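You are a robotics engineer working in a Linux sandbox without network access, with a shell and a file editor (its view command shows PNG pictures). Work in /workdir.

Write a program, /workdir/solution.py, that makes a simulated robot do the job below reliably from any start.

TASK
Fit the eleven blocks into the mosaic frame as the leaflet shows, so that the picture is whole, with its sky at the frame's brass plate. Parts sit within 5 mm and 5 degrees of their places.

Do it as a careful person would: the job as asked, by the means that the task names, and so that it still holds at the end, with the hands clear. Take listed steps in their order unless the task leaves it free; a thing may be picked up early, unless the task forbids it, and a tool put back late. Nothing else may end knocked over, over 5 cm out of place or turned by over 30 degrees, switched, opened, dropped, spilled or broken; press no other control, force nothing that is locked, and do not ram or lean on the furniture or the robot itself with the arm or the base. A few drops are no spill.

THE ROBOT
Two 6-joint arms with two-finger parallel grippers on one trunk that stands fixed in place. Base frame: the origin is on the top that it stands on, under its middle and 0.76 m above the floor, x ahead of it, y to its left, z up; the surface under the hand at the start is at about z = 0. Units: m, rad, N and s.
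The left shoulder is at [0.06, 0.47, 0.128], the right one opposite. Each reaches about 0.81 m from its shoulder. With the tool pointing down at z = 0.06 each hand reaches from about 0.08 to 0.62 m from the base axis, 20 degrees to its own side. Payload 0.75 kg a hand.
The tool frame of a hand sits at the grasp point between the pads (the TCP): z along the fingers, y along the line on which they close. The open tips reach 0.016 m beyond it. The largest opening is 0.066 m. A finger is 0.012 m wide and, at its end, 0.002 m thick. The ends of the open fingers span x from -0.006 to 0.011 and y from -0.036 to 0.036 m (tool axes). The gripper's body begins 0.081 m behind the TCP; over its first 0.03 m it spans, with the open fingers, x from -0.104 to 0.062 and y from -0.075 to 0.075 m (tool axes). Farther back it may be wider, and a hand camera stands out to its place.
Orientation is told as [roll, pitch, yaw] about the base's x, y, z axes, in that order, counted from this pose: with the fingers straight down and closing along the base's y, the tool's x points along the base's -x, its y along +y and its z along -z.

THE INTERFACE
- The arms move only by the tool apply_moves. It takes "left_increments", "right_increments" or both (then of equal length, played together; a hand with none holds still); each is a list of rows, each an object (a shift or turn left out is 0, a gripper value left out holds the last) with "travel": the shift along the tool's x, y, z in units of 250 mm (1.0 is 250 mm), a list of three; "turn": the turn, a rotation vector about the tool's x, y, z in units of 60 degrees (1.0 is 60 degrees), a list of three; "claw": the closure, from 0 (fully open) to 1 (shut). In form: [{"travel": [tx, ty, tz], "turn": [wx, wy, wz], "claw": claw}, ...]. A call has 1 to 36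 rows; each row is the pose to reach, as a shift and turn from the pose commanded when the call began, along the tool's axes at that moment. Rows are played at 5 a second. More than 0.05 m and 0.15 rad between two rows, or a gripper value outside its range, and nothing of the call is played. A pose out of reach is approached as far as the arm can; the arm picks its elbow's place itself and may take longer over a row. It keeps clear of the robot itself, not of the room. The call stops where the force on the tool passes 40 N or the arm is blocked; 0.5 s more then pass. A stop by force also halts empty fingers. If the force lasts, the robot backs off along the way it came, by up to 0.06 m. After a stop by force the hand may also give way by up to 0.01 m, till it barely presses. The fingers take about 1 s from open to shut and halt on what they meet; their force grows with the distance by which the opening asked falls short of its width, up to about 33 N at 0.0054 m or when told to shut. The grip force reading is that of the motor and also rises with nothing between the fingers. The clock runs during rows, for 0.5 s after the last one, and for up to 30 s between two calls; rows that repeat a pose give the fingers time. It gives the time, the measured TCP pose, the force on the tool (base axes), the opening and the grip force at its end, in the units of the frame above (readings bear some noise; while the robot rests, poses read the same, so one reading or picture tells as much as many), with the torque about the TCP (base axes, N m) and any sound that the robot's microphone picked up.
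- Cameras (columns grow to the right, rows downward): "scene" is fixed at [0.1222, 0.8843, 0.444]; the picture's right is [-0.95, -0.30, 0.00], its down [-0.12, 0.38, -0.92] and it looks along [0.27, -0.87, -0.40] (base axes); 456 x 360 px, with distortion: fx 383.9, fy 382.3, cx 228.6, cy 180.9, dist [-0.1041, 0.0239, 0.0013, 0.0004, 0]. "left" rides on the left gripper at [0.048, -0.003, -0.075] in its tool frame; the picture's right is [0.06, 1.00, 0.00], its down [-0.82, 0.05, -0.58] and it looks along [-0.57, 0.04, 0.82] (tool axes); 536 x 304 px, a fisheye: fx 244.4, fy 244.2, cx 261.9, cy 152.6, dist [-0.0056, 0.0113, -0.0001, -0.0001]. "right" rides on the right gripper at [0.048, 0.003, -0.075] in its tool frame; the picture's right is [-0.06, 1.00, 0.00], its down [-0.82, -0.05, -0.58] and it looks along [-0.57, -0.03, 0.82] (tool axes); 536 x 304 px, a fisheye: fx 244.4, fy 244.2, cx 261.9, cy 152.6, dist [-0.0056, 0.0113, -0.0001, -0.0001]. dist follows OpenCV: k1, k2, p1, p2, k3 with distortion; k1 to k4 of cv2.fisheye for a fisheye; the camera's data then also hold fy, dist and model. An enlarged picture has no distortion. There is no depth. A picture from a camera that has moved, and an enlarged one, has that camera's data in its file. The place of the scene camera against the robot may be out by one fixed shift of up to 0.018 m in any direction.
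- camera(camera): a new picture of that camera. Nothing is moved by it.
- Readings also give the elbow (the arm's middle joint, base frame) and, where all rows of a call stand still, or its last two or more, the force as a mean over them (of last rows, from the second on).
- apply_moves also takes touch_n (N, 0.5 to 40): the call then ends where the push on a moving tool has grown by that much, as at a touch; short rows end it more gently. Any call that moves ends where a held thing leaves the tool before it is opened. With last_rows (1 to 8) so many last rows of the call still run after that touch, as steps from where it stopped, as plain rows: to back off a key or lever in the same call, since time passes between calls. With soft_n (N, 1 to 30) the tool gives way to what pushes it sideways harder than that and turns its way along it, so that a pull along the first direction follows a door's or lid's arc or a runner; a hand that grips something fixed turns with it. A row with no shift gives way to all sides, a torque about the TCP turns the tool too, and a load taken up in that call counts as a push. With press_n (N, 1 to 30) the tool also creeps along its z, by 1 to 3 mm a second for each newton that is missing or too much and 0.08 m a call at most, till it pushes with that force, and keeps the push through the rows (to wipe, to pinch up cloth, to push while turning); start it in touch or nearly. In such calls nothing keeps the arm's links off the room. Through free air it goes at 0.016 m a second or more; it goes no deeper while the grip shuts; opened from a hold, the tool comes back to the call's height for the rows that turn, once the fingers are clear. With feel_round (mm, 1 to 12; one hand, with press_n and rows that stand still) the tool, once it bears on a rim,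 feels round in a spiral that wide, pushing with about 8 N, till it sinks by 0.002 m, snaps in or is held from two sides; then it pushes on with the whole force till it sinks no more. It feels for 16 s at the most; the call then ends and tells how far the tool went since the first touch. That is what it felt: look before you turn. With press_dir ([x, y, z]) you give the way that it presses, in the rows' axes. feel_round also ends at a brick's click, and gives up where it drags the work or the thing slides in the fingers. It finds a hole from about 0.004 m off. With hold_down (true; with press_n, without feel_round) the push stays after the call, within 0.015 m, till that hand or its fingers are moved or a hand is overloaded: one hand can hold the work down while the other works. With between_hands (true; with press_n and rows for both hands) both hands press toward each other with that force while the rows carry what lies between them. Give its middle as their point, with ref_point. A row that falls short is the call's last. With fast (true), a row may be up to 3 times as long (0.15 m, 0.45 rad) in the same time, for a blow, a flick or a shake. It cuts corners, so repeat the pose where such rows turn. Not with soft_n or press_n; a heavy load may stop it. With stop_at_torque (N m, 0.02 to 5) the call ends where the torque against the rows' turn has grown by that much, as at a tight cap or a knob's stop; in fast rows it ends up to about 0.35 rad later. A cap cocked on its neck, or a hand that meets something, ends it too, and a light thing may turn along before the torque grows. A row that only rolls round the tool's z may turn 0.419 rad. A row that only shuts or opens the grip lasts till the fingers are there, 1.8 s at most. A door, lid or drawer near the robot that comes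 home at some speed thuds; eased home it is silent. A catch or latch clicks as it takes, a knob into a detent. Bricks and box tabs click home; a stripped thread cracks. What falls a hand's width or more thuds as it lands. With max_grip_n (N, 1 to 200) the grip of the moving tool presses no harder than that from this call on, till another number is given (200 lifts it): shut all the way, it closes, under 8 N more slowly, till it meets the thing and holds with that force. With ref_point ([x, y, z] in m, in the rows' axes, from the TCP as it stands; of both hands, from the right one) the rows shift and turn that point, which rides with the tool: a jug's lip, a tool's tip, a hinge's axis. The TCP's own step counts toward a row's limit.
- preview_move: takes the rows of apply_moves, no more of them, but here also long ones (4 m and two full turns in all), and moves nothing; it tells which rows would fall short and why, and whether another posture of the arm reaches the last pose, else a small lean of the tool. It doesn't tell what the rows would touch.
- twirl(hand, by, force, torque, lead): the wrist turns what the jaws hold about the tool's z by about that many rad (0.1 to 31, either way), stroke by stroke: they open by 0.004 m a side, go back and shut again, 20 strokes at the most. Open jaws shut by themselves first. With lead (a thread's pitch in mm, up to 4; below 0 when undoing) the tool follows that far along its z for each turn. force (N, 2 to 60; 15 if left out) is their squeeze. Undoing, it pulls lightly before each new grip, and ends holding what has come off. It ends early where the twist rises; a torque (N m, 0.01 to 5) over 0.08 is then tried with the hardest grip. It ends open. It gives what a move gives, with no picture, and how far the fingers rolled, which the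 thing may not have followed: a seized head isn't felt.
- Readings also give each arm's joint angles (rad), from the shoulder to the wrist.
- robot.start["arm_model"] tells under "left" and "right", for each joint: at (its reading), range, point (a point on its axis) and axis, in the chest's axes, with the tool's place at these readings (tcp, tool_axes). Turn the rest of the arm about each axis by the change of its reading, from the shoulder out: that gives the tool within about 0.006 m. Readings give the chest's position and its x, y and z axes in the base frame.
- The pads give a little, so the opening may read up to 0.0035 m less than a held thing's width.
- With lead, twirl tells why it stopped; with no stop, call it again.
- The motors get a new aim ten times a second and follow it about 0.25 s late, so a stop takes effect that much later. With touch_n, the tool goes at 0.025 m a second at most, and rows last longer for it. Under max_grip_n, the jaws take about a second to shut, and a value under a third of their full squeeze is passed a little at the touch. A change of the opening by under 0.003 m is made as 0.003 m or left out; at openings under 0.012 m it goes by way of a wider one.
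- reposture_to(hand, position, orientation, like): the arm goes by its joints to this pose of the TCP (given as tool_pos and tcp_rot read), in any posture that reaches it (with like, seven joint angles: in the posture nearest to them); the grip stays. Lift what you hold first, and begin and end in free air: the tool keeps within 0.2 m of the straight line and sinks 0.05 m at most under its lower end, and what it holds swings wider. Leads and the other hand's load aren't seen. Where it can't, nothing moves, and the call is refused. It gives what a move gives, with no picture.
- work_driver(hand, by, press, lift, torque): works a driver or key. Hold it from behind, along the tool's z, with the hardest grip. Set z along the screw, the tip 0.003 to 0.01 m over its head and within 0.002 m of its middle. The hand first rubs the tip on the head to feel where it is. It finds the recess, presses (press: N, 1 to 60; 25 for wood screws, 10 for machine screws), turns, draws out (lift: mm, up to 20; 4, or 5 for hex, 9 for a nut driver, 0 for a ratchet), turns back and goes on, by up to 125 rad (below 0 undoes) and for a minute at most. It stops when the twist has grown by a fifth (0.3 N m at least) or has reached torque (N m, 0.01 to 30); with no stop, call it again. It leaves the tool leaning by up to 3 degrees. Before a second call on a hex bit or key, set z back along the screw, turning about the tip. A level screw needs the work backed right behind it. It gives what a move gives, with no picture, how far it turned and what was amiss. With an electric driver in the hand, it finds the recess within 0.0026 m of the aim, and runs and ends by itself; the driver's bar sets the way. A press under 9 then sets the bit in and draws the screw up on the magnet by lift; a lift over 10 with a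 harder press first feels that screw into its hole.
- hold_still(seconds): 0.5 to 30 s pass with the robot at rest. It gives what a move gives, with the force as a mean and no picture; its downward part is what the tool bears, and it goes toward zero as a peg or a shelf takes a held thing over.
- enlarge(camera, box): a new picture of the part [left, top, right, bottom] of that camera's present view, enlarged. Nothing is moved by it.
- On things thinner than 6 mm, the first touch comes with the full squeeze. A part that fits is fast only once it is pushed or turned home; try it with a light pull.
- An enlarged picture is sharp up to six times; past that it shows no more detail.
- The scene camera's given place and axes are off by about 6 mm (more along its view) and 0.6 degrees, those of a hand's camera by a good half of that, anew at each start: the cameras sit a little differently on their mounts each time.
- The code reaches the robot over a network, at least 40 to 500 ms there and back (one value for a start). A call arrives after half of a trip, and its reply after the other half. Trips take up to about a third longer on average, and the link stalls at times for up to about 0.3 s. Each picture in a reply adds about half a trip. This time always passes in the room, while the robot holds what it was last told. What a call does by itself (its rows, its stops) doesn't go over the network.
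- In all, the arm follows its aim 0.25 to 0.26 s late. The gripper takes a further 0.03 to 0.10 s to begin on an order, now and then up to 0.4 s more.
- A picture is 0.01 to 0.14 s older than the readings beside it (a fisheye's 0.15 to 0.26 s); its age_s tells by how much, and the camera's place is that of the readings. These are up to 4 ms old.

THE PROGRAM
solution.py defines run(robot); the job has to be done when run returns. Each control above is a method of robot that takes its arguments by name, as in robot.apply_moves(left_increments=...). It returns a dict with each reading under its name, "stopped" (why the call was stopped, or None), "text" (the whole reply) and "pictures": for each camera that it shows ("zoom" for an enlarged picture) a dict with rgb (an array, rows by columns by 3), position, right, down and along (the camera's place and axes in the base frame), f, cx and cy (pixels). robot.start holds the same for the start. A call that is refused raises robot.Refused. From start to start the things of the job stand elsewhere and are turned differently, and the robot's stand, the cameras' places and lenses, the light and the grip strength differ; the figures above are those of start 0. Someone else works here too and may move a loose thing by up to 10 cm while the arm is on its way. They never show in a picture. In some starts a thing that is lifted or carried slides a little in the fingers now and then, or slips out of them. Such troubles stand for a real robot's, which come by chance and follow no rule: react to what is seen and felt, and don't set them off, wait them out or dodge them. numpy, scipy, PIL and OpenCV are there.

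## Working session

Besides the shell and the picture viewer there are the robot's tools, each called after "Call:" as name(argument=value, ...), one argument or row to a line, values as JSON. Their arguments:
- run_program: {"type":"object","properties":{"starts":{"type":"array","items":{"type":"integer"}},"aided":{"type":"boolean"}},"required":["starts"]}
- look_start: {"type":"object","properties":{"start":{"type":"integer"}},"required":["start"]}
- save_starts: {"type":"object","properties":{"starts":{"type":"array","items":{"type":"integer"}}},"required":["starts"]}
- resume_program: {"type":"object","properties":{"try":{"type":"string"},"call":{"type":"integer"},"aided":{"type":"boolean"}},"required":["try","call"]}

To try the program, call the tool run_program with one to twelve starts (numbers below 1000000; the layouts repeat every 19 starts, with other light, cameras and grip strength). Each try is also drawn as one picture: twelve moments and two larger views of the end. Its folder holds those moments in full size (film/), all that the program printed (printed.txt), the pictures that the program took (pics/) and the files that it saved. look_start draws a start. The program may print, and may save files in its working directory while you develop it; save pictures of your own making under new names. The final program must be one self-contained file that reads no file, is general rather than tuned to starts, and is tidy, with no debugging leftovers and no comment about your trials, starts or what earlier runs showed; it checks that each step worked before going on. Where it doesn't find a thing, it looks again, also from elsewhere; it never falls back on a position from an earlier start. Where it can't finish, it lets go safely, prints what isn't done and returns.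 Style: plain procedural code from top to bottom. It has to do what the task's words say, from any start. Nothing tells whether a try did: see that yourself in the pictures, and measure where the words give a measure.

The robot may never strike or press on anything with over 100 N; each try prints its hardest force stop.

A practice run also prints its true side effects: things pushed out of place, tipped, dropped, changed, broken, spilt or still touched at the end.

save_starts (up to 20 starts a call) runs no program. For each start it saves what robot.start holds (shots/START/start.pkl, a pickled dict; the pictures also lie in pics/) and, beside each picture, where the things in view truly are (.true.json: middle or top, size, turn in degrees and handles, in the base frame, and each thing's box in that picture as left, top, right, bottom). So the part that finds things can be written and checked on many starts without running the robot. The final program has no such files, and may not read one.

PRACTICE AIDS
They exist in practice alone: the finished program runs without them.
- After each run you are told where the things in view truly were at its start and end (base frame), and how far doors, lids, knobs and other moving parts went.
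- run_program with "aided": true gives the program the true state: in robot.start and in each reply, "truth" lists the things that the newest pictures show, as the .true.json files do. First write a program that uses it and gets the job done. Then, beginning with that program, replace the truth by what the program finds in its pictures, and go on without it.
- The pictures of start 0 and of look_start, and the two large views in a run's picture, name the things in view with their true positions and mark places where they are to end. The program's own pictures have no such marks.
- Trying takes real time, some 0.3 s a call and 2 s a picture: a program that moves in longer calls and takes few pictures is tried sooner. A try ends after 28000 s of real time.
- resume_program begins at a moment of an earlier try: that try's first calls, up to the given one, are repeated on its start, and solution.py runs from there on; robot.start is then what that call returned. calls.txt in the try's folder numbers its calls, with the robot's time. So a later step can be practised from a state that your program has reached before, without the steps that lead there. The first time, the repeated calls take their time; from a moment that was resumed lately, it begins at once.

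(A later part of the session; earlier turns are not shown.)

Call:
run_program(
  starts=[1,20,34,5,9,4],
  aided=true,
)

```text
start 1: the program ran to its end; ended at 2444 s after 897 calls; force stops 0; side effects: none; picture: runs/029_start1/film.png
truly, at the start (base frame, m): square mosaic block middle [0.279, -0.428, 0.015], turned 165.0 degrees; short mosaic block middle [0.365, -0.362, 0.019], turned -102.0 degrees; middling mosaic block middle [0.479, -0.317, 0.015], turned 0.0 degrees; corner mosaic block middle [0.267, -0.269, 0.019], turned -126.0 degrees; hook mosaic block middle [0.292, -0.185, 0.019], turned -89.0 degrees; tee mosaic block middle [0.419, 0.17, 0.019], turned 95.0 degrees; notched mosaic block middle [0.275, 0.28, 0.019], turned -67.0 degrees; thick mosaic block middle [0.431, -0.208, 0.019], turned 72.0 degrees; long mosaic block middle [0.269, 0.395, 0.019], turned 45.0 degrees; zigzag mosaic block middle [0.275, 0.176, 0.019], turned -65.0 degrees; boot mosaic block middle [0.408, 0.273, 0.019], turned 90.0 degrees; drying box door middle [0.501, -0.226, 0.127], turned to -0.0 degrees (shut 0.0, open 110.0); mosaic leaflet middle [0.555, 0.18, 0.143], turned -90.0 degrees; drying box knob middle [0.494, -0.404, 0.08], turned to -35.0 degrees (shut -35.0, open 35.0); mosaic frame middle [0.35, 0.0, 0.021], turned -90.0 degrees; mosaic work board middle [0.35, 0.0, 0.008], turned -90.0 degrees
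truly, at the end (base frame, m): square mosaic block middle [0.41, 0.076, 0.031], turned -90.0 degrees; short mosaic block middle [0.411, 0.035, 0.031], turned -90.0 degrees; middling mosaic block middle [0.486, -0.297, 0.014], turned 0.0 degrees; corner mosaic block middle [0.27, -0.265, 0.019], turned -126.0 degrees; hook mosaic block middle [0.295, -0.18, 0.019], turned -89.0 degrees; tee mosaic block middle [0.422, 0.175, 0.019], turned 95.0 degrees; notched mosaic block middle [0.278, 0.284, 0.019], turned -67.0 degrees; thick mosaic block middle [0.434, -0.203, 0.019], turned 72.0 degrees; long mosaic block middle [0.271, 0.399, 0.019], turned 45.0 degrees; zigzag mosaic block middle [0.278, 0.18, 0.019], turned -65.0 degrees; boot mosaic block middle [0.411, 0.278, 0.019], turned 90.0 degrees; paint cup middle [0.42, 0.45, 0.03], turned -90.0 degrees; drying box plug middle [0.42, -0.598, 0.16], turned 180.0 degrees; drying box knob middle [0.494, -0.404, 0.08], turned to -35.0 degrees (shut -35.0, open 35.0); drying box door middle [0.501, -0.226, 0.127], turned to -0.0 degrees (shut 0.0, open 110.0); glue bowl middle [0.42, 0.565, 0.021], turned -90.0 degrees
truly, parts that move: drying box door turns from 0 (shut) to 110 (open) degrees: -0 at the start, -0 to -0 on the way, -0 at the end; drying box knob turns from -35 (shut) to 35 (open) degrees: -35 at the start, -35 to -35 on the way, -35 at the end
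48 SETBACK the middling block is not where it was
140 SETBACK out of the right arm's reach
203 SETBACK the middling block is not where it was
630 SETBACK the middling block was not found
696 SETBACK the middling block is not where it was
755 SETBACK the middling block was not found
810 SETBACK the middling block is not where it was
871 SETBACK the middling block was not found
895 SETBACK the middling block is not where it was
Not done: the picture was not seen whole. Blocks not in place: middling, corner, tee, hook, thick, notched, zigzag, long, boot. Last trouble: the middling block is not where it was.
897 END Sh worst 0.7 mm 0.8 deg

start 20: the program ran to its end; ended at 1563 s after 513 calls; force stops 0; side effects: none; picture: runs/029_start20/film.png
truly, at the start (base frame, m): square mosaic block middle [0.279, -0.428, 0.015], turned 165.0 degrees; short mosaic block middle [0.365, -0.362, 0.019], turned -102.0 degrees; middling mosaic block middle [0.479, -0.317, 0.015], turned 0.0 degrees; corner mosaic block middle [0.267, -0.269, 0.019], turned -126.0 degrees; hook mosaic block middle [0.292, -0.185, 0.019], turned -89.0 degrees; tee mosaic block middle [0.419, 0.17, 0.019], turned 95.0 degrees; notched mosaic block middle [0.275, 0.28, 0.019], turned -67.0 degrees; thick mosaic block middle [0.431, -0.208, 0.019], turned 72.0 degrees; long mosaic block middle [0.269, 0.395, 0.019], turned 45.0 degrees; zigzag mosaic block middle [0.275, 0.176, 0.019], turned -65.0 degrees; boot mosaic block middle [0.408, 0.273, 0.019], turned 90.0 degrees; drying box door middle [0.501, -0.226, 0.127], turned to -0.0 degrees (shut 0.0, open 110.0); mosaic frame middle [0.35, 0.0, 0.021], turned -90.0 degrees; mosaic leaflet middle [0.555, 0.18, 0.143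], turned -90.0 degrees; mosaic work board middle [0.35, 0.0, 0.008], turned -90.0 degrees; drying box knob middle [0.494, -0.404, 0.08], turned to -35.0 degrees (shut -35.0, open 35.0)
truly, at the end (base frame, m): square mosaic block middle [0.409, 0.073, 0.031], turned -90.0 degrees; short mosaic block middle [0.409, 0.032, 0.031], turned -90.0 degrees; middling mosaic block middle [0.458, -0.308, 0.023], turned -2.0 degrees; corner mosaic block middle [0.269, -0.267, 0.019], turned -126.0 degrees; hook mosaic block middle [0.294, -0.183, 0.019], turned -89.0 degrees; tee mosaic block middle [0.42, 0.172, 0.019], turned 95.0 degrees; notched mosaic block middle [0.276, 0.282, 0.019], turned -67.0 degrees; thick mosaic block middle [0.433, -0.206, 0.019], turned 72.0 degrees; long mosaic block middle [0.27, 0.396, 0.019], turned 45.0 degrees; zigzag mosaic block middle [0.276, 0.178, 0.019], turned -65.0 degrees; boot mosaic block middle [0.409, 0.275, 0.019], turned 90.0 degrees; paint cup middle [0.42, 0.45, 0.03], turned -90.0 degrees; drying box knob middle [0.494, -0.404, 0.08], turned to -35.0 degrees (shut -35.0, open 35.0); drying box plug middle [0.42, -0.598, 0.16], turned 180.0 degrees; drying box door middle [0.501, -0.226, 0.127], turned to -0.0 degrees (shut 0.0, open 110.0); glue bowl middle [0.42, 0.565, 0.021], turned -90.0 degrees
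truly, parts that move: drying box door turns from 0 (shut) to 110 (open) degrees: -0 at the start, -0 to -0 on the way, -0 at the end; drying box knob turns from -35 (shut) to 35 (open) degrees: -35 at the start, -35 to -35 on the way, -35 at the end
100 SETBACK the middling block is not where it was
179 SETBACK no clear way for the right arm
256 SETBACK the middling block is not where it was
Not done: the picture was not seen whole. Blocks not in place: middling, corner, tee, hook, thick, notched, zigzag, long, boot. Last trouble: the middling block is not where it was.
513 END Sh worst 1.2 mm 0.1 deg

start 34: the program ran to its end; ended at 802 s after 545 calls; force stops 0; side effects: none; picture: runs/029_start34/film.png
truly, at the start (base frame, m): square mosaic block middle [0.242, -0.541, 0.01], turned 180.0 degrees; short mosaic block middle [0.467, -0.431, 0.019], turned -88.0 degrees; middling mosaic block middle [0.408, -0.37, 0.019], turned 92.0 degrees; corner mosaic block middle [0.246, -0.396, 0.019], turned -112.0 degrees; hook mosaic block middle [0.292, -0.285, 0.019], turned -89.0 degrees; tee mosaic block middle [0.408, 0.085, 0.019], turned 89.0 degrees; notched mosaic block middle [0.292, 0.173, 0.019], turned -88.0 degrees; thick mosaic block middle [0.408, -0.285, 0.019], turned 91.0 degrees; long mosaic block middle [0.296, 0.272, 0.019], turned 81.0 degrees; zigzag mosaic block middle [0.271, 0.07, 0.019], turned 118.0 degrees; boot mosaic block middle [0.408, 0.173, 0.019], turned 90.0 degrees; mosaic leaflet middle [0.555, 0.08, 0.143], turned -90.0 degrees; drying box door middle [0.501, -0.326, 0.127], turned to -0.0 degrees (shut 0.0, open 110.0); mosaic frame middle [0.35, -0.1, 0.021], turned -90.0 degrees; mosaic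 work board middle [0.35, -0.1, 0.008], turned -90.0 degrees; paint cup middle [0.42, 0.35, 0.03], turned -90.0 degrees
truly, at the end (base frame, m): square mosaic block middle [0.413, -0.022, 0.031], turned -90.0 degrees; short mosaic block middle [0.413, -0.063, 0.031], turned -90.0 degrees; middling mosaic block middle [0.399, -0.091, 0.031], turned -90.0 degrees; corner mosaic block middle [0.413, -0.133, 0.031], turned -90.0 degrees; hook mosaic block middle [0.399, -0.163, 0.031], turned -90.0 degrees; tee mosaic block middle [0.344, -0.022, 0.031], turned -90.0 degrees; notched mosaic block middle [0.344, -0.049, 0.031], turned -90.0 degrees; thick mosaic block middle [0.344, -0.133, 0.031], turned -90.0 degrees; long mosaic block middle [0.288, -0.05, 0.031], turned -90.0 degrees; zigzag mosaic block middle [0.316, -0.105, 0.031], turned -90.0 degrees; boot mosaic block middle [0.315, -0.16, 0.031], turned -90.0 degrees; drying box door middle [0.501, -0.326, 0.127], turned to -0.0 degrees (shut 0.0, open 110.0); paint cup middle [0.42, 0.35, 0.03], turned -90.0 degrees; glue bowl middle [0.42, 0.465, 0.021], turned -90.0 degrees; drying box knob middle [0.494, -0.504, 0.08], turned to -35.0 degrees (shut -35.0, open 35.0); bead jar lid middle [0.57, 0.36, 0.087], turned -90.0 degrees
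truly, parts that move: drying box door turns from 0 (shut) to 110 (open) degrees: -0 at the start, -0 to -0 on the way, -0 at the end; drying box knob turns from -35 (shut) to 35 (open) degrees: -35 at the start, -35 to -35 on the way, -35 at the end
The picture is whole.
545 END kBPcZmhLNTS worst 2.7 mm 0.8 deg

start 5: the program ran to its end; ended at 2880 s after 1150 calls; force stops 0; side effects: none; picture: runs/029_start5/film.png
truly, at the start (base frame, m): square mosaic block middle [0.218, -0.477, 0.01], turned -150.0 degrees; short mosaic block middle [0.426, -0.41, 0.017], turned 15.0 degrees; middling mosaic block middle [0.408, -0.27, 0.019], turned 92.0 degrees; corner mosaic block middle [0.127, -0.247, 0.01], turned 148.0 degrees; hook mosaic block middle [0.292, -0.185, 0.019], turned -89.0 degrees; tee mosaic block middle [0.408, 0.185, 0.019], turned 89.0 degrees; notched mosaic block middle [0.292, 0.273, 0.019], turned -88.0 degrees; thick mosaic block middle [0.408, -0.185, 0.019], turned 91.0 degrees; long mosaic block middle [0.294, 0.381, 0.019], turned -59.0 degrees; zigzag mosaic block middle [0.292, 0.185, 0.019], turned -92.0 degrees; boot mosaic block middle [0.408, 0.273, 0.019], turned 90.0 degrees; drying box door middle [0.501, -0.226, 0.127], turned to 0.0 degrees (shut 0.0, open 110.0); mosaic frame middle [0.35, 0.0, 0.021], turned -90.0 degrees; mosaic leaflet middle [0.555, 0.18, 0.143], turned -90.0 degrees; mosaic work board middle [0.35, 0.0, 0.008], turned -90.0 degrees; drying box knob middle [0.494, -0.404, 0.08], turned to -35.0 degrees (shut -35.0, open 35.0)
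truly, at the end (base frame, m): square mosaic block middle [0.408, 0.072, 0.031], turned -90.0 degrees; short mosaic block middle [0.408, 0.03, 0.031], turned -90.0 degrees; middling mosaic block middle [0.394, 0.003, 0.031], turned -90.0 degrees; corner mosaic block middle [0.166, -0.2, 0.028], turned -10.0 degrees; hook mosaic block middle [0.292, -0.185, 0.019], turned -89.0 degrees; tee mosaic block middle [0.408, 0.185, 0.019], turned 89.0 degrees; notched mosaic block middle [0.292, 0.273, 0.019], turned -88.0 degrees; thick mosaic block middle [0.408, -0.185, 0.019], turned 91.0 degrees; long mosaic block middle [0.294, 0.381, 0.019], turned -59.0 degrees; zigzag mosaic block middle [0.292, 0.185, 0.019], turned -92.0 degrees; boot mosaic block middle [0.408, 0.273, 0.019], turned 90.0 degrees; drying box plug middle [0.42, -0.598, 0.16], turned 180.0 degrees; paint cup middle [0.42, 0.45, 0.03], turned -90.0 degrees; drying box knob middle [0.494, -0.404, 0.08], turned to -35.0 degrees (shut -35.0, open 35.0); drying box door middle [0.501, -0.226, 0.127], turned to 0.0 degrees (shut 0.0, open 110.0); glue bowl middle [0.42, 0.565, 0.021], turned -90.0 degrees
truly, parts that move: drying box door turns from 0 (shut) to 110 (open) degrees: 0 at the start, 0 to 0 on the way, 0 at the end; drying box knob turns from -35 (shut) to 35 (open) degrees: -35 at the start, -35 to -35 on the way, -35 at the end
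219 SETBACK the right arm was stopped: stopped in row 10 (right hand): the held thing left the tool; the commanded pose is now the measured one
281 SETBACK the corner block was not found
Not done: the picture was not seen whole. Blocks not in place: corner, tee, hook, thick, notched, zigzag, long, boot. Last trouble: the corner block was not found.
1150 END Shm worst 2.3 mm 0.5 deg

start 9: the program ran to its end; ended at 822 s after 519 calls; force stops 0; side effects: none; picture: runs/029_start9/film.png
truly, at the start (base frame, m): square mosaic block middle [0.288, -0.379, 0.019], turned 142.0 degrees; short mosaic block middle [0.375, -0.363, 0.019], turned 48.0 degrees; middling mosaic block middle [0.408, -0.27, 0.019], turned 92.0 degrees; corner mosaic block middle [0.188, -0.233, 0.01], turned -112.0 degrees; hook mosaic block middle [0.303, -0.202, 0.019], turned 128.0 degrees; tee mosaic block middle [0.408, 0.185, 0.019], turned 89.0 degrees; notched mosaic block middle [0.292, 0.273, 0.019], turned -88.0 degrees; thick mosaic block middle [0.432, -0.171, 0.019], turned 85.0 degrees; long mosaic block middle [0.266, 0.423, 0.016], turned -78.0 degrees; zigzag mosaic block middle [0.267, 0.182, 0.019], turned -10.0 degrees; boot mosaic block middle [0.392, 0.323, 0.019], turned -23.0 degrees; drying box door middle [0.501, -0.226, 0.127], turned to 0.0 degrees (shut 0.0, open 110.0); mosaic frame middle [0.35, 0.0, 0.021], turned -90.0 degrees; mosaic leaflet middle [0.555, 0.18, 0.143], turned -90.0 degrees; mosaic work board middle [0.35, 0.0, 0.008], turned -90.0 degrees; drying box knob middle [0.494, -0.404, 0.08], turned to -35.0 degrees (shut -35.0, open 35.0)
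truly, at the end (base frame, m): square mosaic block middle [0.408, 0.072, 0.031], turned -90.0 degrees; short mosaic block middle [0.408, 0.031, 0.031], turned -90.0 degrees; middling mosaic block middle [0.394, 0.004, 0.031], turned -90.0 degrees; corner mosaic block middle [0.408, -0.041, 0.031], turned -90.0 degrees; hook mosaic block middle [0.394, -0.069, 0.031], turned -90.0 degrees; tee mosaic block middle [0.339, 0.073, 0.031], turned -90.0 degrees; notched mosaic block middle [0.339, 0.045, 0.031], turned -90.0 degrees; thick mosaic block middle [0.339, -0.037, 0.031], turned -90.0 degrees; long mosaic block middle [0.283, 0.044, 0.031], turned -90.0 degrees; zigzag mosaic block middle [0.311, -0.01, 0.031], turned -89.0 degrees; boot mosaic block middle [0.31, -0.066, 0.031], turned -89.0 degrees; paint cup middle [0.42, 0.45, 0.03], turned -90.0 degrees; drying box knob middle [0.494, -0.404, 0.08], turned to -35.0 degrees (shut -35.0, open 35.0); drying box plug middle [0.42, -0.598, 0.16], turned 180.0 degrees; drying box door middle [0.501, -0.226, 0.127], turned to 0.0 degrees (shut 0.0, open 110.0); glue bowl middle [0.42, 0.565, 0.021], turned -90.0 degrees
truly, parts that move: drying box door turns from 0 (shut) to 110 (open) degrees: 0 at the start, 0 to 0 on the way, 0 at the end; drying box knob turns from -35 (shut) to 35 (open) degrees: -35 at the start, -35 to -35 on the way, -35 at the end
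The picture is whole.
519 END kBcPZmhLNTS worst 3.1 mm 1.5 deg

start 4: the program ran to its end; ended at 800 s after 558 calls; force stops 0; side effects: none; picture: runs/029_start4/film.png
truly, at the start (base frame, m): square mosaic block middle [0.29, -0.355, 0.019], turned -178.0 degrees; short mosaic block middle [0.41, -0.353, 0.019], turned 30.0 degrees; middling mosaic block middle [0.374, -0.265, 0.019], turned -72.0 degrees; corner mosaic block middle [0.158, -0.337, 0.01], turned -121.0 degrees; hook mosaic block middle [0.25, -0.201, 0.019], turned 118.0 degrees; tee mosaic block middle [0.408, 0.185, 0.019], turned 89.0 degrees; notched mosaic block middle [0.292, 0.273, 0.019], turned -88.0 degrees; thick mosaic block middle [0.408, -0.185, 0.019], turned 91.0 degrees; long mosaic block middle [0.269, 0.375, 0.019], turned -178.0 degrees; zigzag mosaic block middle [0.273, 0.187, 0.019], turned -100.0 degrees; boot mosaic block middle [0.408, 0.273, 0.019], turned 90.0 degrees; drying box door middle [0.501, -0.226, 0.127], turned to 0.0 degrees (shut 0.0, open 110.0); mosaic frame middle [0.35, 0.0, 0.021], turned -90.0 degrees; mosaic leaflet middle [0.555, 0.18, 0.143], turned -90.0 degrees; mosaic work board middle [0.35, 0.0, 0.008], turned -90.0 degrees; paint cup middle [0.42, 0.45, 0.03], turned -90.0 degrees
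truly, at the end (base frame, m): square mosaic block middle [0.407, 0.072, 0.031], turned -90.0 degrees; short mosaic block middle [0.407, 0.03, 0.031], turned -90.0 degrees; middling mosaic block middle [0.393, 0.001, 0.031], turned -90.0 degrees; corner mosaic block middle [0.407, -0.042, 0.031], turned -90.0 degrees; hook mosaic block middle [0.393, -0.07, 0.031], turned -90.0 degrees; tee mosaic block middle [0.338, 0.071, 0.031], turned -90.0 degrees; notched mosaic block middle [0.338, 0.044, 0.031], turned -90.0 degrees; thick mosaic block middle [0.338, -0.04, 0.031], turned -91.0 degrees; long mosaic block middle [0.283, 0.044, 0.031], turned -90.0 degrees; zigzag mosaic block middle [0.309, -0.012, 0.031], turned -90.0 degrees; boot mosaic block middle [0.31, -0.067, 0.031], turned -90.0 degrees; paint cup middle [0.42, 0.45, 0.03], turned -90.0 degrees; drying box knob middle [0.494, -0.404, 0.08], turned to -35.0 degrees (shut -35.0, open 35.0); drying box plug middle [0.42, -0.598, 0.16], turned 180.0 degrees; drying box door middle [0.501, -0.226, 0.127], turned to 0.0 degrees (shut 0.0, open 110.0); glue bowl middle [0.42, 0.565, 0.021], turned -90.0 degrees
truly, parts that move: drying box door turns from 0 (shut) to 110 (open) degrees: 0 at the start, 0 to 0 on the way, 0 at the end; drying box knob turns from -35 (shut) to 35 (open) degrees: -35 at the start, -35 to -35 on the way, -35 at the end
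491 SETBACK the left arm was stopped: stopped in row 5 (left hand): the held thing left the tool; the commanded pose is now the measured one
499 SETBACK the boot block lies differently than was thought
The picture is whole.
558 END kBcPZmhLNTS worst 1.8 mm 0.8 deg
```

```bash
cd /workdir && wc -l src/* && ls runs | tail -20
```

```text
   25 src/0_debug.py
  136 src/a_geometry.py
  163 src/b_models.py
  272 src/c_vision.py
  399 src/d_arm.py
  236 src/e_look.py
  255 src/f_plan.py
  383 src/g_task.py
 1869 total
023_start1
023_start20
023_start39
023_start58
024_start1
024_start20
024_start34
024_start77
025_start1
026_start1
026_start20
026_start39
027_start39
028_start39
029_start1
029_start20
029_start34
029_start4
029_start5
029_start9
```

```bash
cd /workdir && cat src/g_task.py
```

```text
# ---------------------------------------------------------------- handling the blocks

# Where each block is pushed once it is in, east and north of its place in millimetres. That lies
# beyond what it then touches, so the blocks close up and those to come have all the room there is.
SNUG = {"S": (-4, 4), "h": (-5, 4), "m": (-6, 4), "c": (-7, -2), "T": (-4, -2), "k": (4, 4),
        "P": (5, 5), "N": (-5, 5), "Z": (0, 5), "L": (2, 5), "B": (-4, 4)}
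# The blocks that go in between two others, with the one to their west and the one to their east.
BETWEEN = {"P": "mk", "N": "Tm", "Z": "NP"}


def pick(job, arm, key, grip):
    """Close in on the block, looking twice on the way, take it and lift it."""
    make_way(job, arm)
    go(job, arm, job.blocks[key] @ grip.tool @ pose([0, 0, -0.05]), grip.opening)
    for back, reach in ((DEPTH + 0.007, 0.012), (0, 0.003)):
        moved = sight_block(job, arm, key, reach)
        scene, tool = scenery(job, job.blocks), job.blocks[key] @ grip.tool
        if moved > reach + 0.002 or pick_cost(job, arm, scene, job.blocks[key], grip, 0.0005) == np.inf:
            raise Setback("the %s block lies differently than was thought" % NAMES[key])
        if back:
            straight(job, arm, tool @ pose([0, 0, -back]))
    job.tried.append((key, grip.tool))
    leeway = np.clip(distance(carry(tool, finger_points(grip.opening)), scene.low) / 3, 0.0008, 0.0015)
    settle(job, arm, tool @ pose([0, 0, -DEPTH - 0.004]), TIP, leeway, 3)
    inch(job, arm, tool @ pose([0, 0, -0.004]), TIP, leeway)
    settle(job, arm, tool, TIP, leeway)
    say(job, "  at grip", mm(gap(tool @ pose(TIP), tool_of(job, arm) @ pose(TIP))))  #D
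    if miss(job, arm, tool, TIP)[1] > 0.003:
        raise Setback("the fingers did not get down beside the %s block" % NAMES[key])
    set_fingers(job, arm, 0)
    if abs(arm.width - grip.width + 0.0015) > 0.004:
        set_fingers(job, arm, grip.opening)
        raise Setback("the fingers missed the %s block" % NAMES[key])
    arm.held, arm.hold = key, inv(tool_of(job, arm)) @ job.blocks.pop(key)
    arm.hold[1, 3] -= carry(arm.hold @ grip.tool, TIP)[1]
    straight(job, arm, shifted(tool, [0, 0, 0.025]))
    sight_load(job, arm)
    job.tried.pop()


def withdraw(job, arm, key, reach):
    """Lift the hand off the block and see where the block has come to lie."""
    above = shifted(tool_of(job, arm), [0, 0, 0.025])
    inch(job, arm, shifted(above, [0, 0, -0.013]), TIP, 0.001)
    straight(job, arm, above, rest=0)
    back = above @ pose([0, 0, -0.02])
    clear = strain(job, arm, scenery(job, job.blocks), [back], finger_points(WIDEST), 0.002) < np.inf
    straight(job, arm, back if clear else above, opening=WIDEST, rest=5 if arm.width < 0.02 else 3)
    sight_block(job, arm, key, reach)


def let_go(job, arm):
    """Stop pushing, open the fingers a little and withdraw."""
    key = arm.held
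    job.blocks[key], arm.held = resting(job, key, tool_of(job, arm) @ arm.hold), None
    arm.way = np.zeros(6)
    play(job, arm, [arm.joints - lag(arm, arm.joints, arm.way)] * 3, min(arm.width + PLAY + 0.002, WIDEST))
    withdraw(job, arm, key, 0.006)


def drag(job, key, move):
    """Press the closed fingertips lightly on the block's top and draw it along."""
    arm, before = move.arm, carry(job.blocks[key], move.spot)
    make_way(job, arm)
    go(job, arm, move.tool @ pose([0, 0, -0.05]), WIDEST)
    moved = sight_block(job, arm, key, 0.012)
    tool = move.tool = shifted(move.tool, carry(job.blocks[key], move.spot) - before)
    postures, made = trace(job, key, move)
    if moved > 0.014 or not postures:
        raise Setback("the %s block lies differently than was thought" % NAMES[key])
    set_fingers(job, arm, 0)
    straight(job, arm, shifted(tool, [0, 0, 0.008]))
    settle(job, arm, shifted(tool, [0, 0, 0.005]), TIP, 0.0015, 2)
    follow(job, arm, np.linspace(arm.joints, postures[0], 4)[1:])
    say(job, "  pressed", mm(gap(tool @ pose(TIP), tool_of(job, arm) @ pose(TIP))), job.reply[arm.name + "_wrist_force"])  #D
    follow(job, arm, postures[1:])
    say(job, "  dragged", mm(made), mm(gap(tool @ pose(TIP), tool_of(job, arm) @ pose(TIP))), job.reply[arm.name + "_wrist_force"])  #D
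    if np.linalg.norm(made) > 0.02:
        job.blocks[key] = shifted(job.blocks[key], made)
    withdraw(job, arm, key, 0.012)


def foot_of(arm):
    return carry(arm.hold, [0, 0, -THICK])


def set_down(job, arm, place):
    go(job, arm, shifted(place, [0, 0, HOVER]) @ inv(arm.hold))
    sight_load(job, arm)
    straight(job, arm, shifted(place, [0, 0, 0.007]) @ inv(arm.hold))
    sink(job, arm, place @ inv(arm.hold), foot_of(arm), 0.004, 0)
    let_go(job, arm)


def put_aside(job, arm):
    """Set the held block down on the nearest free place, else where it is."""
    key, tool, scene = arm.held, tool_of(job, arm), scenery(job, job.blocks)
    grip = SimpleNamespace(tool=inv(arm.hold), opening=min(arm.width + 0.015, WIDEST))
    for stage in stages(job, key, scene, [tool @ arm.hold]):
        if pick_cost(job, arm, scene, stage, grip) < 0.5 and route(
                job, arm, scene, tool, shifted(stage @ grip.tool, [0, 0, HOVER]), load_of(key, arm.hold, arm.width)):
            set_down(job, arm, stage)
            return
    set_down(job, arm, resting(job, key, tool @ arm.hold))


# ---------------------------------------------------------------- fitting a block

def near_home(job, key, east, north, up, yaw=0):
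    """The block's pose in the room when it is this far from its place."""
    return job.mosaic @ home(key) @ pose([east, north, up], [0, 0, yaw])


def offset(job, key):
    """How far the block lies from its place: east, north, up and turns about these."""
    return gap(home(key), inv(job.mosaic) @ job.blocks[key])


def inward_of(key):
    """The way, east and north, that leads the block away from the rims that it lies against."""
    rows, columns = np.nonzero(TILING == key)
    return np.array([int(0 in columns) - int(6 in columns), int(5 in rows) - int(0 in rows)])


def entry(job, key):
    """East, north and yaw at which the block best passes between its neighbours, its room there and the tightest way."""
    solids = np.vstack([boxes(GROUND)] + [block_boxes(other, job.blocks[other]) for other in job.seated])
    points = at_height(np.vstack([outline(key), walk(outline(key), 0.003)[0]]), -THICK / 2)
    liked = np.r_[3.5 * inward_of(key), 0]

    def room(shift):
        return distances(carry(near_home(job, key, *shift[:2] * MM, 0, shift[2] / 50), points), solids) / MM

    best = minimize(lambda shift: np.exp(-room(shift) / 0.7).sum() + 0.03 * ((shift - liked) ** 2 * [1, 1, 4]).sum(),
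                    np.zeros(3), method="Powell").x
    tightest = min(np.eye(3)[:2], key=lambda way: max(room(best + 1.5 * way).min(), room(best - 1.5 * way).min()))
    return best * [MM, MM, 1 / 50], room(best).min() * MM, tightest


def sight_both(job, arm):
    """Look at the held block and the frame; gives the height of the block's highest corner over the floor."""
    job.frame_seen = sight_frame(job, arm, sight_load(job, arm))
    if not job.frame_seen: say(job, "SETBACK", "(frame not seen)")  #D
    say(job, "   NOW", mm(gap(home(arm.held) @ pose([0, 0, -THICK]), inv(job.mosaic) @ tool_of(job, arm) @ arm.hold @ pose([0, 0, -THICK]))), "off", job.off(arm.held, tool_of(job, arm) @ arm.hold))  #D
    return carry(tool_of(job, arm) @ arm.hold, at_height(outline(arm.held), -THICK))[:, 2].max() - FLOOR_Z


def pass_neighbours(job, arm, attempt):
    """Lower the held block's foot between the blocks that lie in the frame; gives east, north and yaw."""
    key = arm.held
    for height in (0.005, None):
        sight_both(job, arm)
        if height and not job.frame_seen and attempt == 0:
            trace_frame(job)
            raise Setback("the frame is not where it was")
        shift, room, tightest = entry(job, key)
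        leeway = np.clip(room / 2, 0.0007, 0.002)
        say(job, "  entry", mm(shift), "room", mm(room), tightest)  #D
        shift[:2] += 0.0007 * (attempt > 1) * np.array([np.cos(2.4 * attempt), np.sin(2.4 * attempt)])
        tool = near_home(job, key, *shift[:2], THICK, shift[2]) @ inv(arm.hold)
        if height:
            settle(job, arm, raised(arm, tool, height), foot_of(arm), max(leeway, 0.001))
    if not sink(job, arm, tool, foot_of(arm), leeway, 0.005):
        say(job, "  rub")  #D
        rub = [near_home(job, key, *(shift + tightest * size * MM)[:2], THICK - 0.005, shift[2]) @ inv(arm.hold)
               for size in (0, 2.5, -2.5, 3.5, -3.5, 0)]
        follow(job, arm, line(job, arm, rub, 0.002) or [arm.joints])
    if sight_both(job, arm) > THICK - 0.0015 and room < 0.01:
        raise Setback("the %s block caught on a neighbour" % NAMES[key])
    return shift


def pass_rim(job, arm, attempt, east, north, yaw):
    """Push the held block clear of the rim, which is lower, and take it down as far as the fingers can go."""
    key, inward = arm.held, inward_of(arm.held)
    east, north = np.where(inward, np.maximum((2.5 + min(attempt, 3) / 2) * MM, inward * [east, north]) * inward, [east, north])
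    tool = near_home(job, key, east, north, RIM_Z - FLOOR_Z, 0 if inward.any() else yaw) @ inv(arm.hold)
    fingers, scene = carry(inv(arm.hold), finger_points(arm.width + PLAY + 0.003)), scenery(job, job.blocks)
    rise = next((z for z in np.arange(0.002, 0.012, 0.0005)
                 if distance(carry(near_home(job, key, 0, 0, z), fingers), scene.low) > 0), 0.012)
    say(job, "  rise", mm(rise))  #D
    sink(job, arm, tool, foot_of(arm), 0.0015, RIM_Z - FLOOR_Z - rise)
    if sight_both(job, arm) > max(rise + 0.004, 0.008):
        raise Setback("the %s block caught on the rim" % NAMES[key])
    return rise


def insert(job, arm):
    key = arm.held
    attempt, job.attempts[key] = job.attempts[key], job.attempts[key] + 1
    go(job, arm, near_home(job, key, 0, 0, HOVER) @ inv(arm.hold))
    rise = pass_rim(job, arm, attempt, *pass_neighbours(job, arm, attempt))
    settle(job, arm, near_home(job, key, *np.array(SNUG[key]) * MM, rise) @ inv(arm.hold), foot_of(arm), 0.0015, 3)
    let_go(job, arm)


def make_room(job, key):
    """If the two blocks that this one goes between lie close, draw one of them aside; tells whether it did."""
    if key not in BETWEEN or job.shoves[key] > job.attempts[key] // 2 + 1:
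        return False
    cells = [CELLS[other][np.argmin(np.linalg.norm(CELLS[other] + gap(home(key), home(other))[:2], axis=1))]
             for other in BETWEEN[key]]
    west, east = (offset(job, other)[0] - offset(job, other)[5] * cell[1] for other, cell in zip(BETWEEN[key], cells))
    say(job, "  between", mm(west), mm(east))  #D
    if east - west > 0.0015:
        return False
    job.shoves[key] += 1
    which = int(east + west < 0)
    shift = job.mosaic[:3, 0] * ((0.008 - east) if which else (-0.008 - west))
    move = stroke(job, BETWEEN[key][which], [cells[which]], [shift])
    if move:
        drag(job, BETWEEN[key][which], move)
    return bool(move)


def is_seated(job, key):
    off, top = offset(job, key), carry(job.blocks[key], at_height(outline(key), 0))[:, 2].max()
    if np.hypot(*off[:2]) < 0.05 and key not in job.seated: say(job, "SEAT", key, mm(off), mm(top - SEAT_Z))  #D
    return np.hypot(*off[:2]) < 0.007 and abs(off[5]) < 0.08 and top < SEAT_Z + 0.0035


def is_nearly_seated(job, key):
    off = offset(job, key)
    return np.hypot(*off[:2]) < 0.014 and abs(off[5]) < 0.2 and off[2] < 0.013


def press_home(job, key):
    """A stroke that presses on the block where it stands highest and draws it to its place, or None."""
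    spots = sorted(middle_spots(key), key=lambda spot: -round(carry(job.blocks[key], [*spot, 0])[2] / 0.004))
    shift = np.r_[0.004 * inward_of(key) - offset(job, key)[:2], -max(offset(job, key)[2], 0) / 2]
    return stroke(job, key, spots[:3], [job.mosaic[:3, :3] @ shift])


# ---------------------------------------------------------------- the job

def draw_out(job, key):
    """If the furniture keeps the fingers from the block, draw it into the open; tells whether no more is to be done."""
    if not search(job, [key], job.lost.get(key)) or can_grip(job, key, job.blocks[key], {}, np.inf):
        return True
    move = way_out(job, key)
    if move:
        drag(job, key, move)
    return move is None


def carry_on(job, arm, key):
    """Go on with the block that a hand still holds: try again to fit it, or put it down to take it anew."""
    sight_load(job, arm)
    if arm.held == key and job.attempts[key] % 4 < 3 and can_seat(job, arm):
        insert(job, arm)
    else:
        job.attempts[arm.held] += 1
        put_aside(job, arm)


def move_on(job, key):
    """Fit a loose block, or do what has to come first: make room for it, draw it along or put it somewhere handier."""
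    nearly = is_nearly_seated(job, key)
    if not nearly and make_room(job, key):
        return
    job.presses[key] += nearly
    steps = None if nearly and job.presses[key] % 3 else plan(job, key)
    if steps is None:
        move = press_home(job, key) if nearly else way_out(job, key)
        if move is None:
            forget(job, key)
            raise Setback("the %s block can be neither gripped nor drawn" % NAMES[key])
        drag(job, key, move)
        return
    arm, grip, stage = steps
    pick(job, arm, key, grip)
    if stage is not None:
        set_down(job, arm, stage)
    elif can_seat(job, arm):
        insert(job, arm)


def waiting(job):
    return [key for key in NAMES if key not in job.seated]


def advance(job, key):
    """Take the block that is due one step on; tells whether it is due no longer."""
    for arm in job.arms:
        if arm.held:
            carry_on(job, arm, key)
            return False
    if not search(job, [key], job.lost.get(key)):
        raise Setback("the %s block was not found" % NAMES[key])
    if is_nearly_seated(job, key) and not is_seated(job, key):
        inspect(job, [key])
    if key in job.blocks and is_seated(job, key):
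        job.seated.append(key)
    elif key in job.blocks and waiting(job)[0] == key:
        move_on(job, key)
    return waiting(job)[:1] != [key]


def check_whole(job):
    """Look over the finished picture, one half with each hand; only blocks that lie flat in place stay seated."""
    keys = sorted(job.seated, key=lambda key: job.blocks[key][1, 3])
    for half in (keys[:6], keys[6:]):
        half = [key for key in half if key in job.blocks]
        inspect(job, half)
        job.seated += [key for key in half if key in job.blocks and is_seated(job, key)]
    return not waiting(job)


def stand_by(job):
    """Bring both hands to their own sides, where their moves begin."""
    for arm in job.arms:
        reposture(job, arm, parked(arm))
    return True


def clear_hand(job, arm):
    if arm.held:
        put_aside(job, arm)
    park(job, arm)
    return True


def recover(job):
    """After a setback, get the hands clear and note a block that has left them."""
    for arm in job.arms:
        tool = tool_of(job, arm)
        back_off(job, arm)
        if arm.held and arm.width < 0.02:
            job.lost[arm.held], arm.held = (tool @ arm.hold)[:3, 3], None


def persist(job, tries, step, *subject):
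    """Repeat a step till it tells that it is done, recovering from whatever goes wrong; tells whether it got done."""
    for _ in range(tries):
        try:
            if job.shaken:
                recover(job)
            job.shaken = False
            if step(job, *subject):
                return True
        except Exception as trouble:
            say(job, "SETBACK", trouble if isinstance(trouble, Setback) else __import__("traceback").format_exc())  #D
            job.shaken, job.trouble = True, str(trouble)
    return False


def assemble(job):
    """Do the job; tells whether the picture was seen to be whole."""
    if not persist(job, 2, stand_by):
        return False
    for arm in job.arms:
        if not persist(job, 3, calibrate, arm):
            return False
    persist(job, 2, search, list(NAMES))
    for key in NAMES:
        persist(job, 6, draw_out, key)
    for _ in range(4 * len(NAMES)):
        if not waiting(job):
            if persist(job, 1, check_whole):
                return True
        elif not persist(job, 16, advance, waiting(job)[0]):
            return False
    return False


def run(robot):
    job = SimpleNamespace(
        robot=robot, arms=[new_arm(robot.start, "left", 1), new_arm(robot.start, "right", -1)],
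        room=pose([0.33, -0.04, 0]), mosaic=np.eye(4), frame_seen=False,
        doubt=np.diag([0.1, 0.1, 0.001, 0.001, 0.001, 0.02] + ([0.04] * 5 + [0.06]) * 2) ** 2,
        blocks={}, seated=[], lost={}, tried=[], attempts=Counter(), shoves=Counter(), presses=Counter(),
        shaken=False, trouble="none")
    debug(job)  #D
    whole = assemble(job)
    for arm in job.arms:
        if not persist(job, 3, clear_hand, arm):
            print("Not done: the %s hand is not clear." % arm.name)
    if whole:
        print("The picture is whole.")
    else:
        print("Not done: the picture was not seen whole. Blocks not in place: %s. Last trouble: %s."
              % (", ".join(NAMES[key] for key in waiting(job)) or "none", job.trouble))
    say(job, "END", "".join(job.seated), worst(job)); pickle.dump(job.log, open("log.pkl", "wb"))  #D
```

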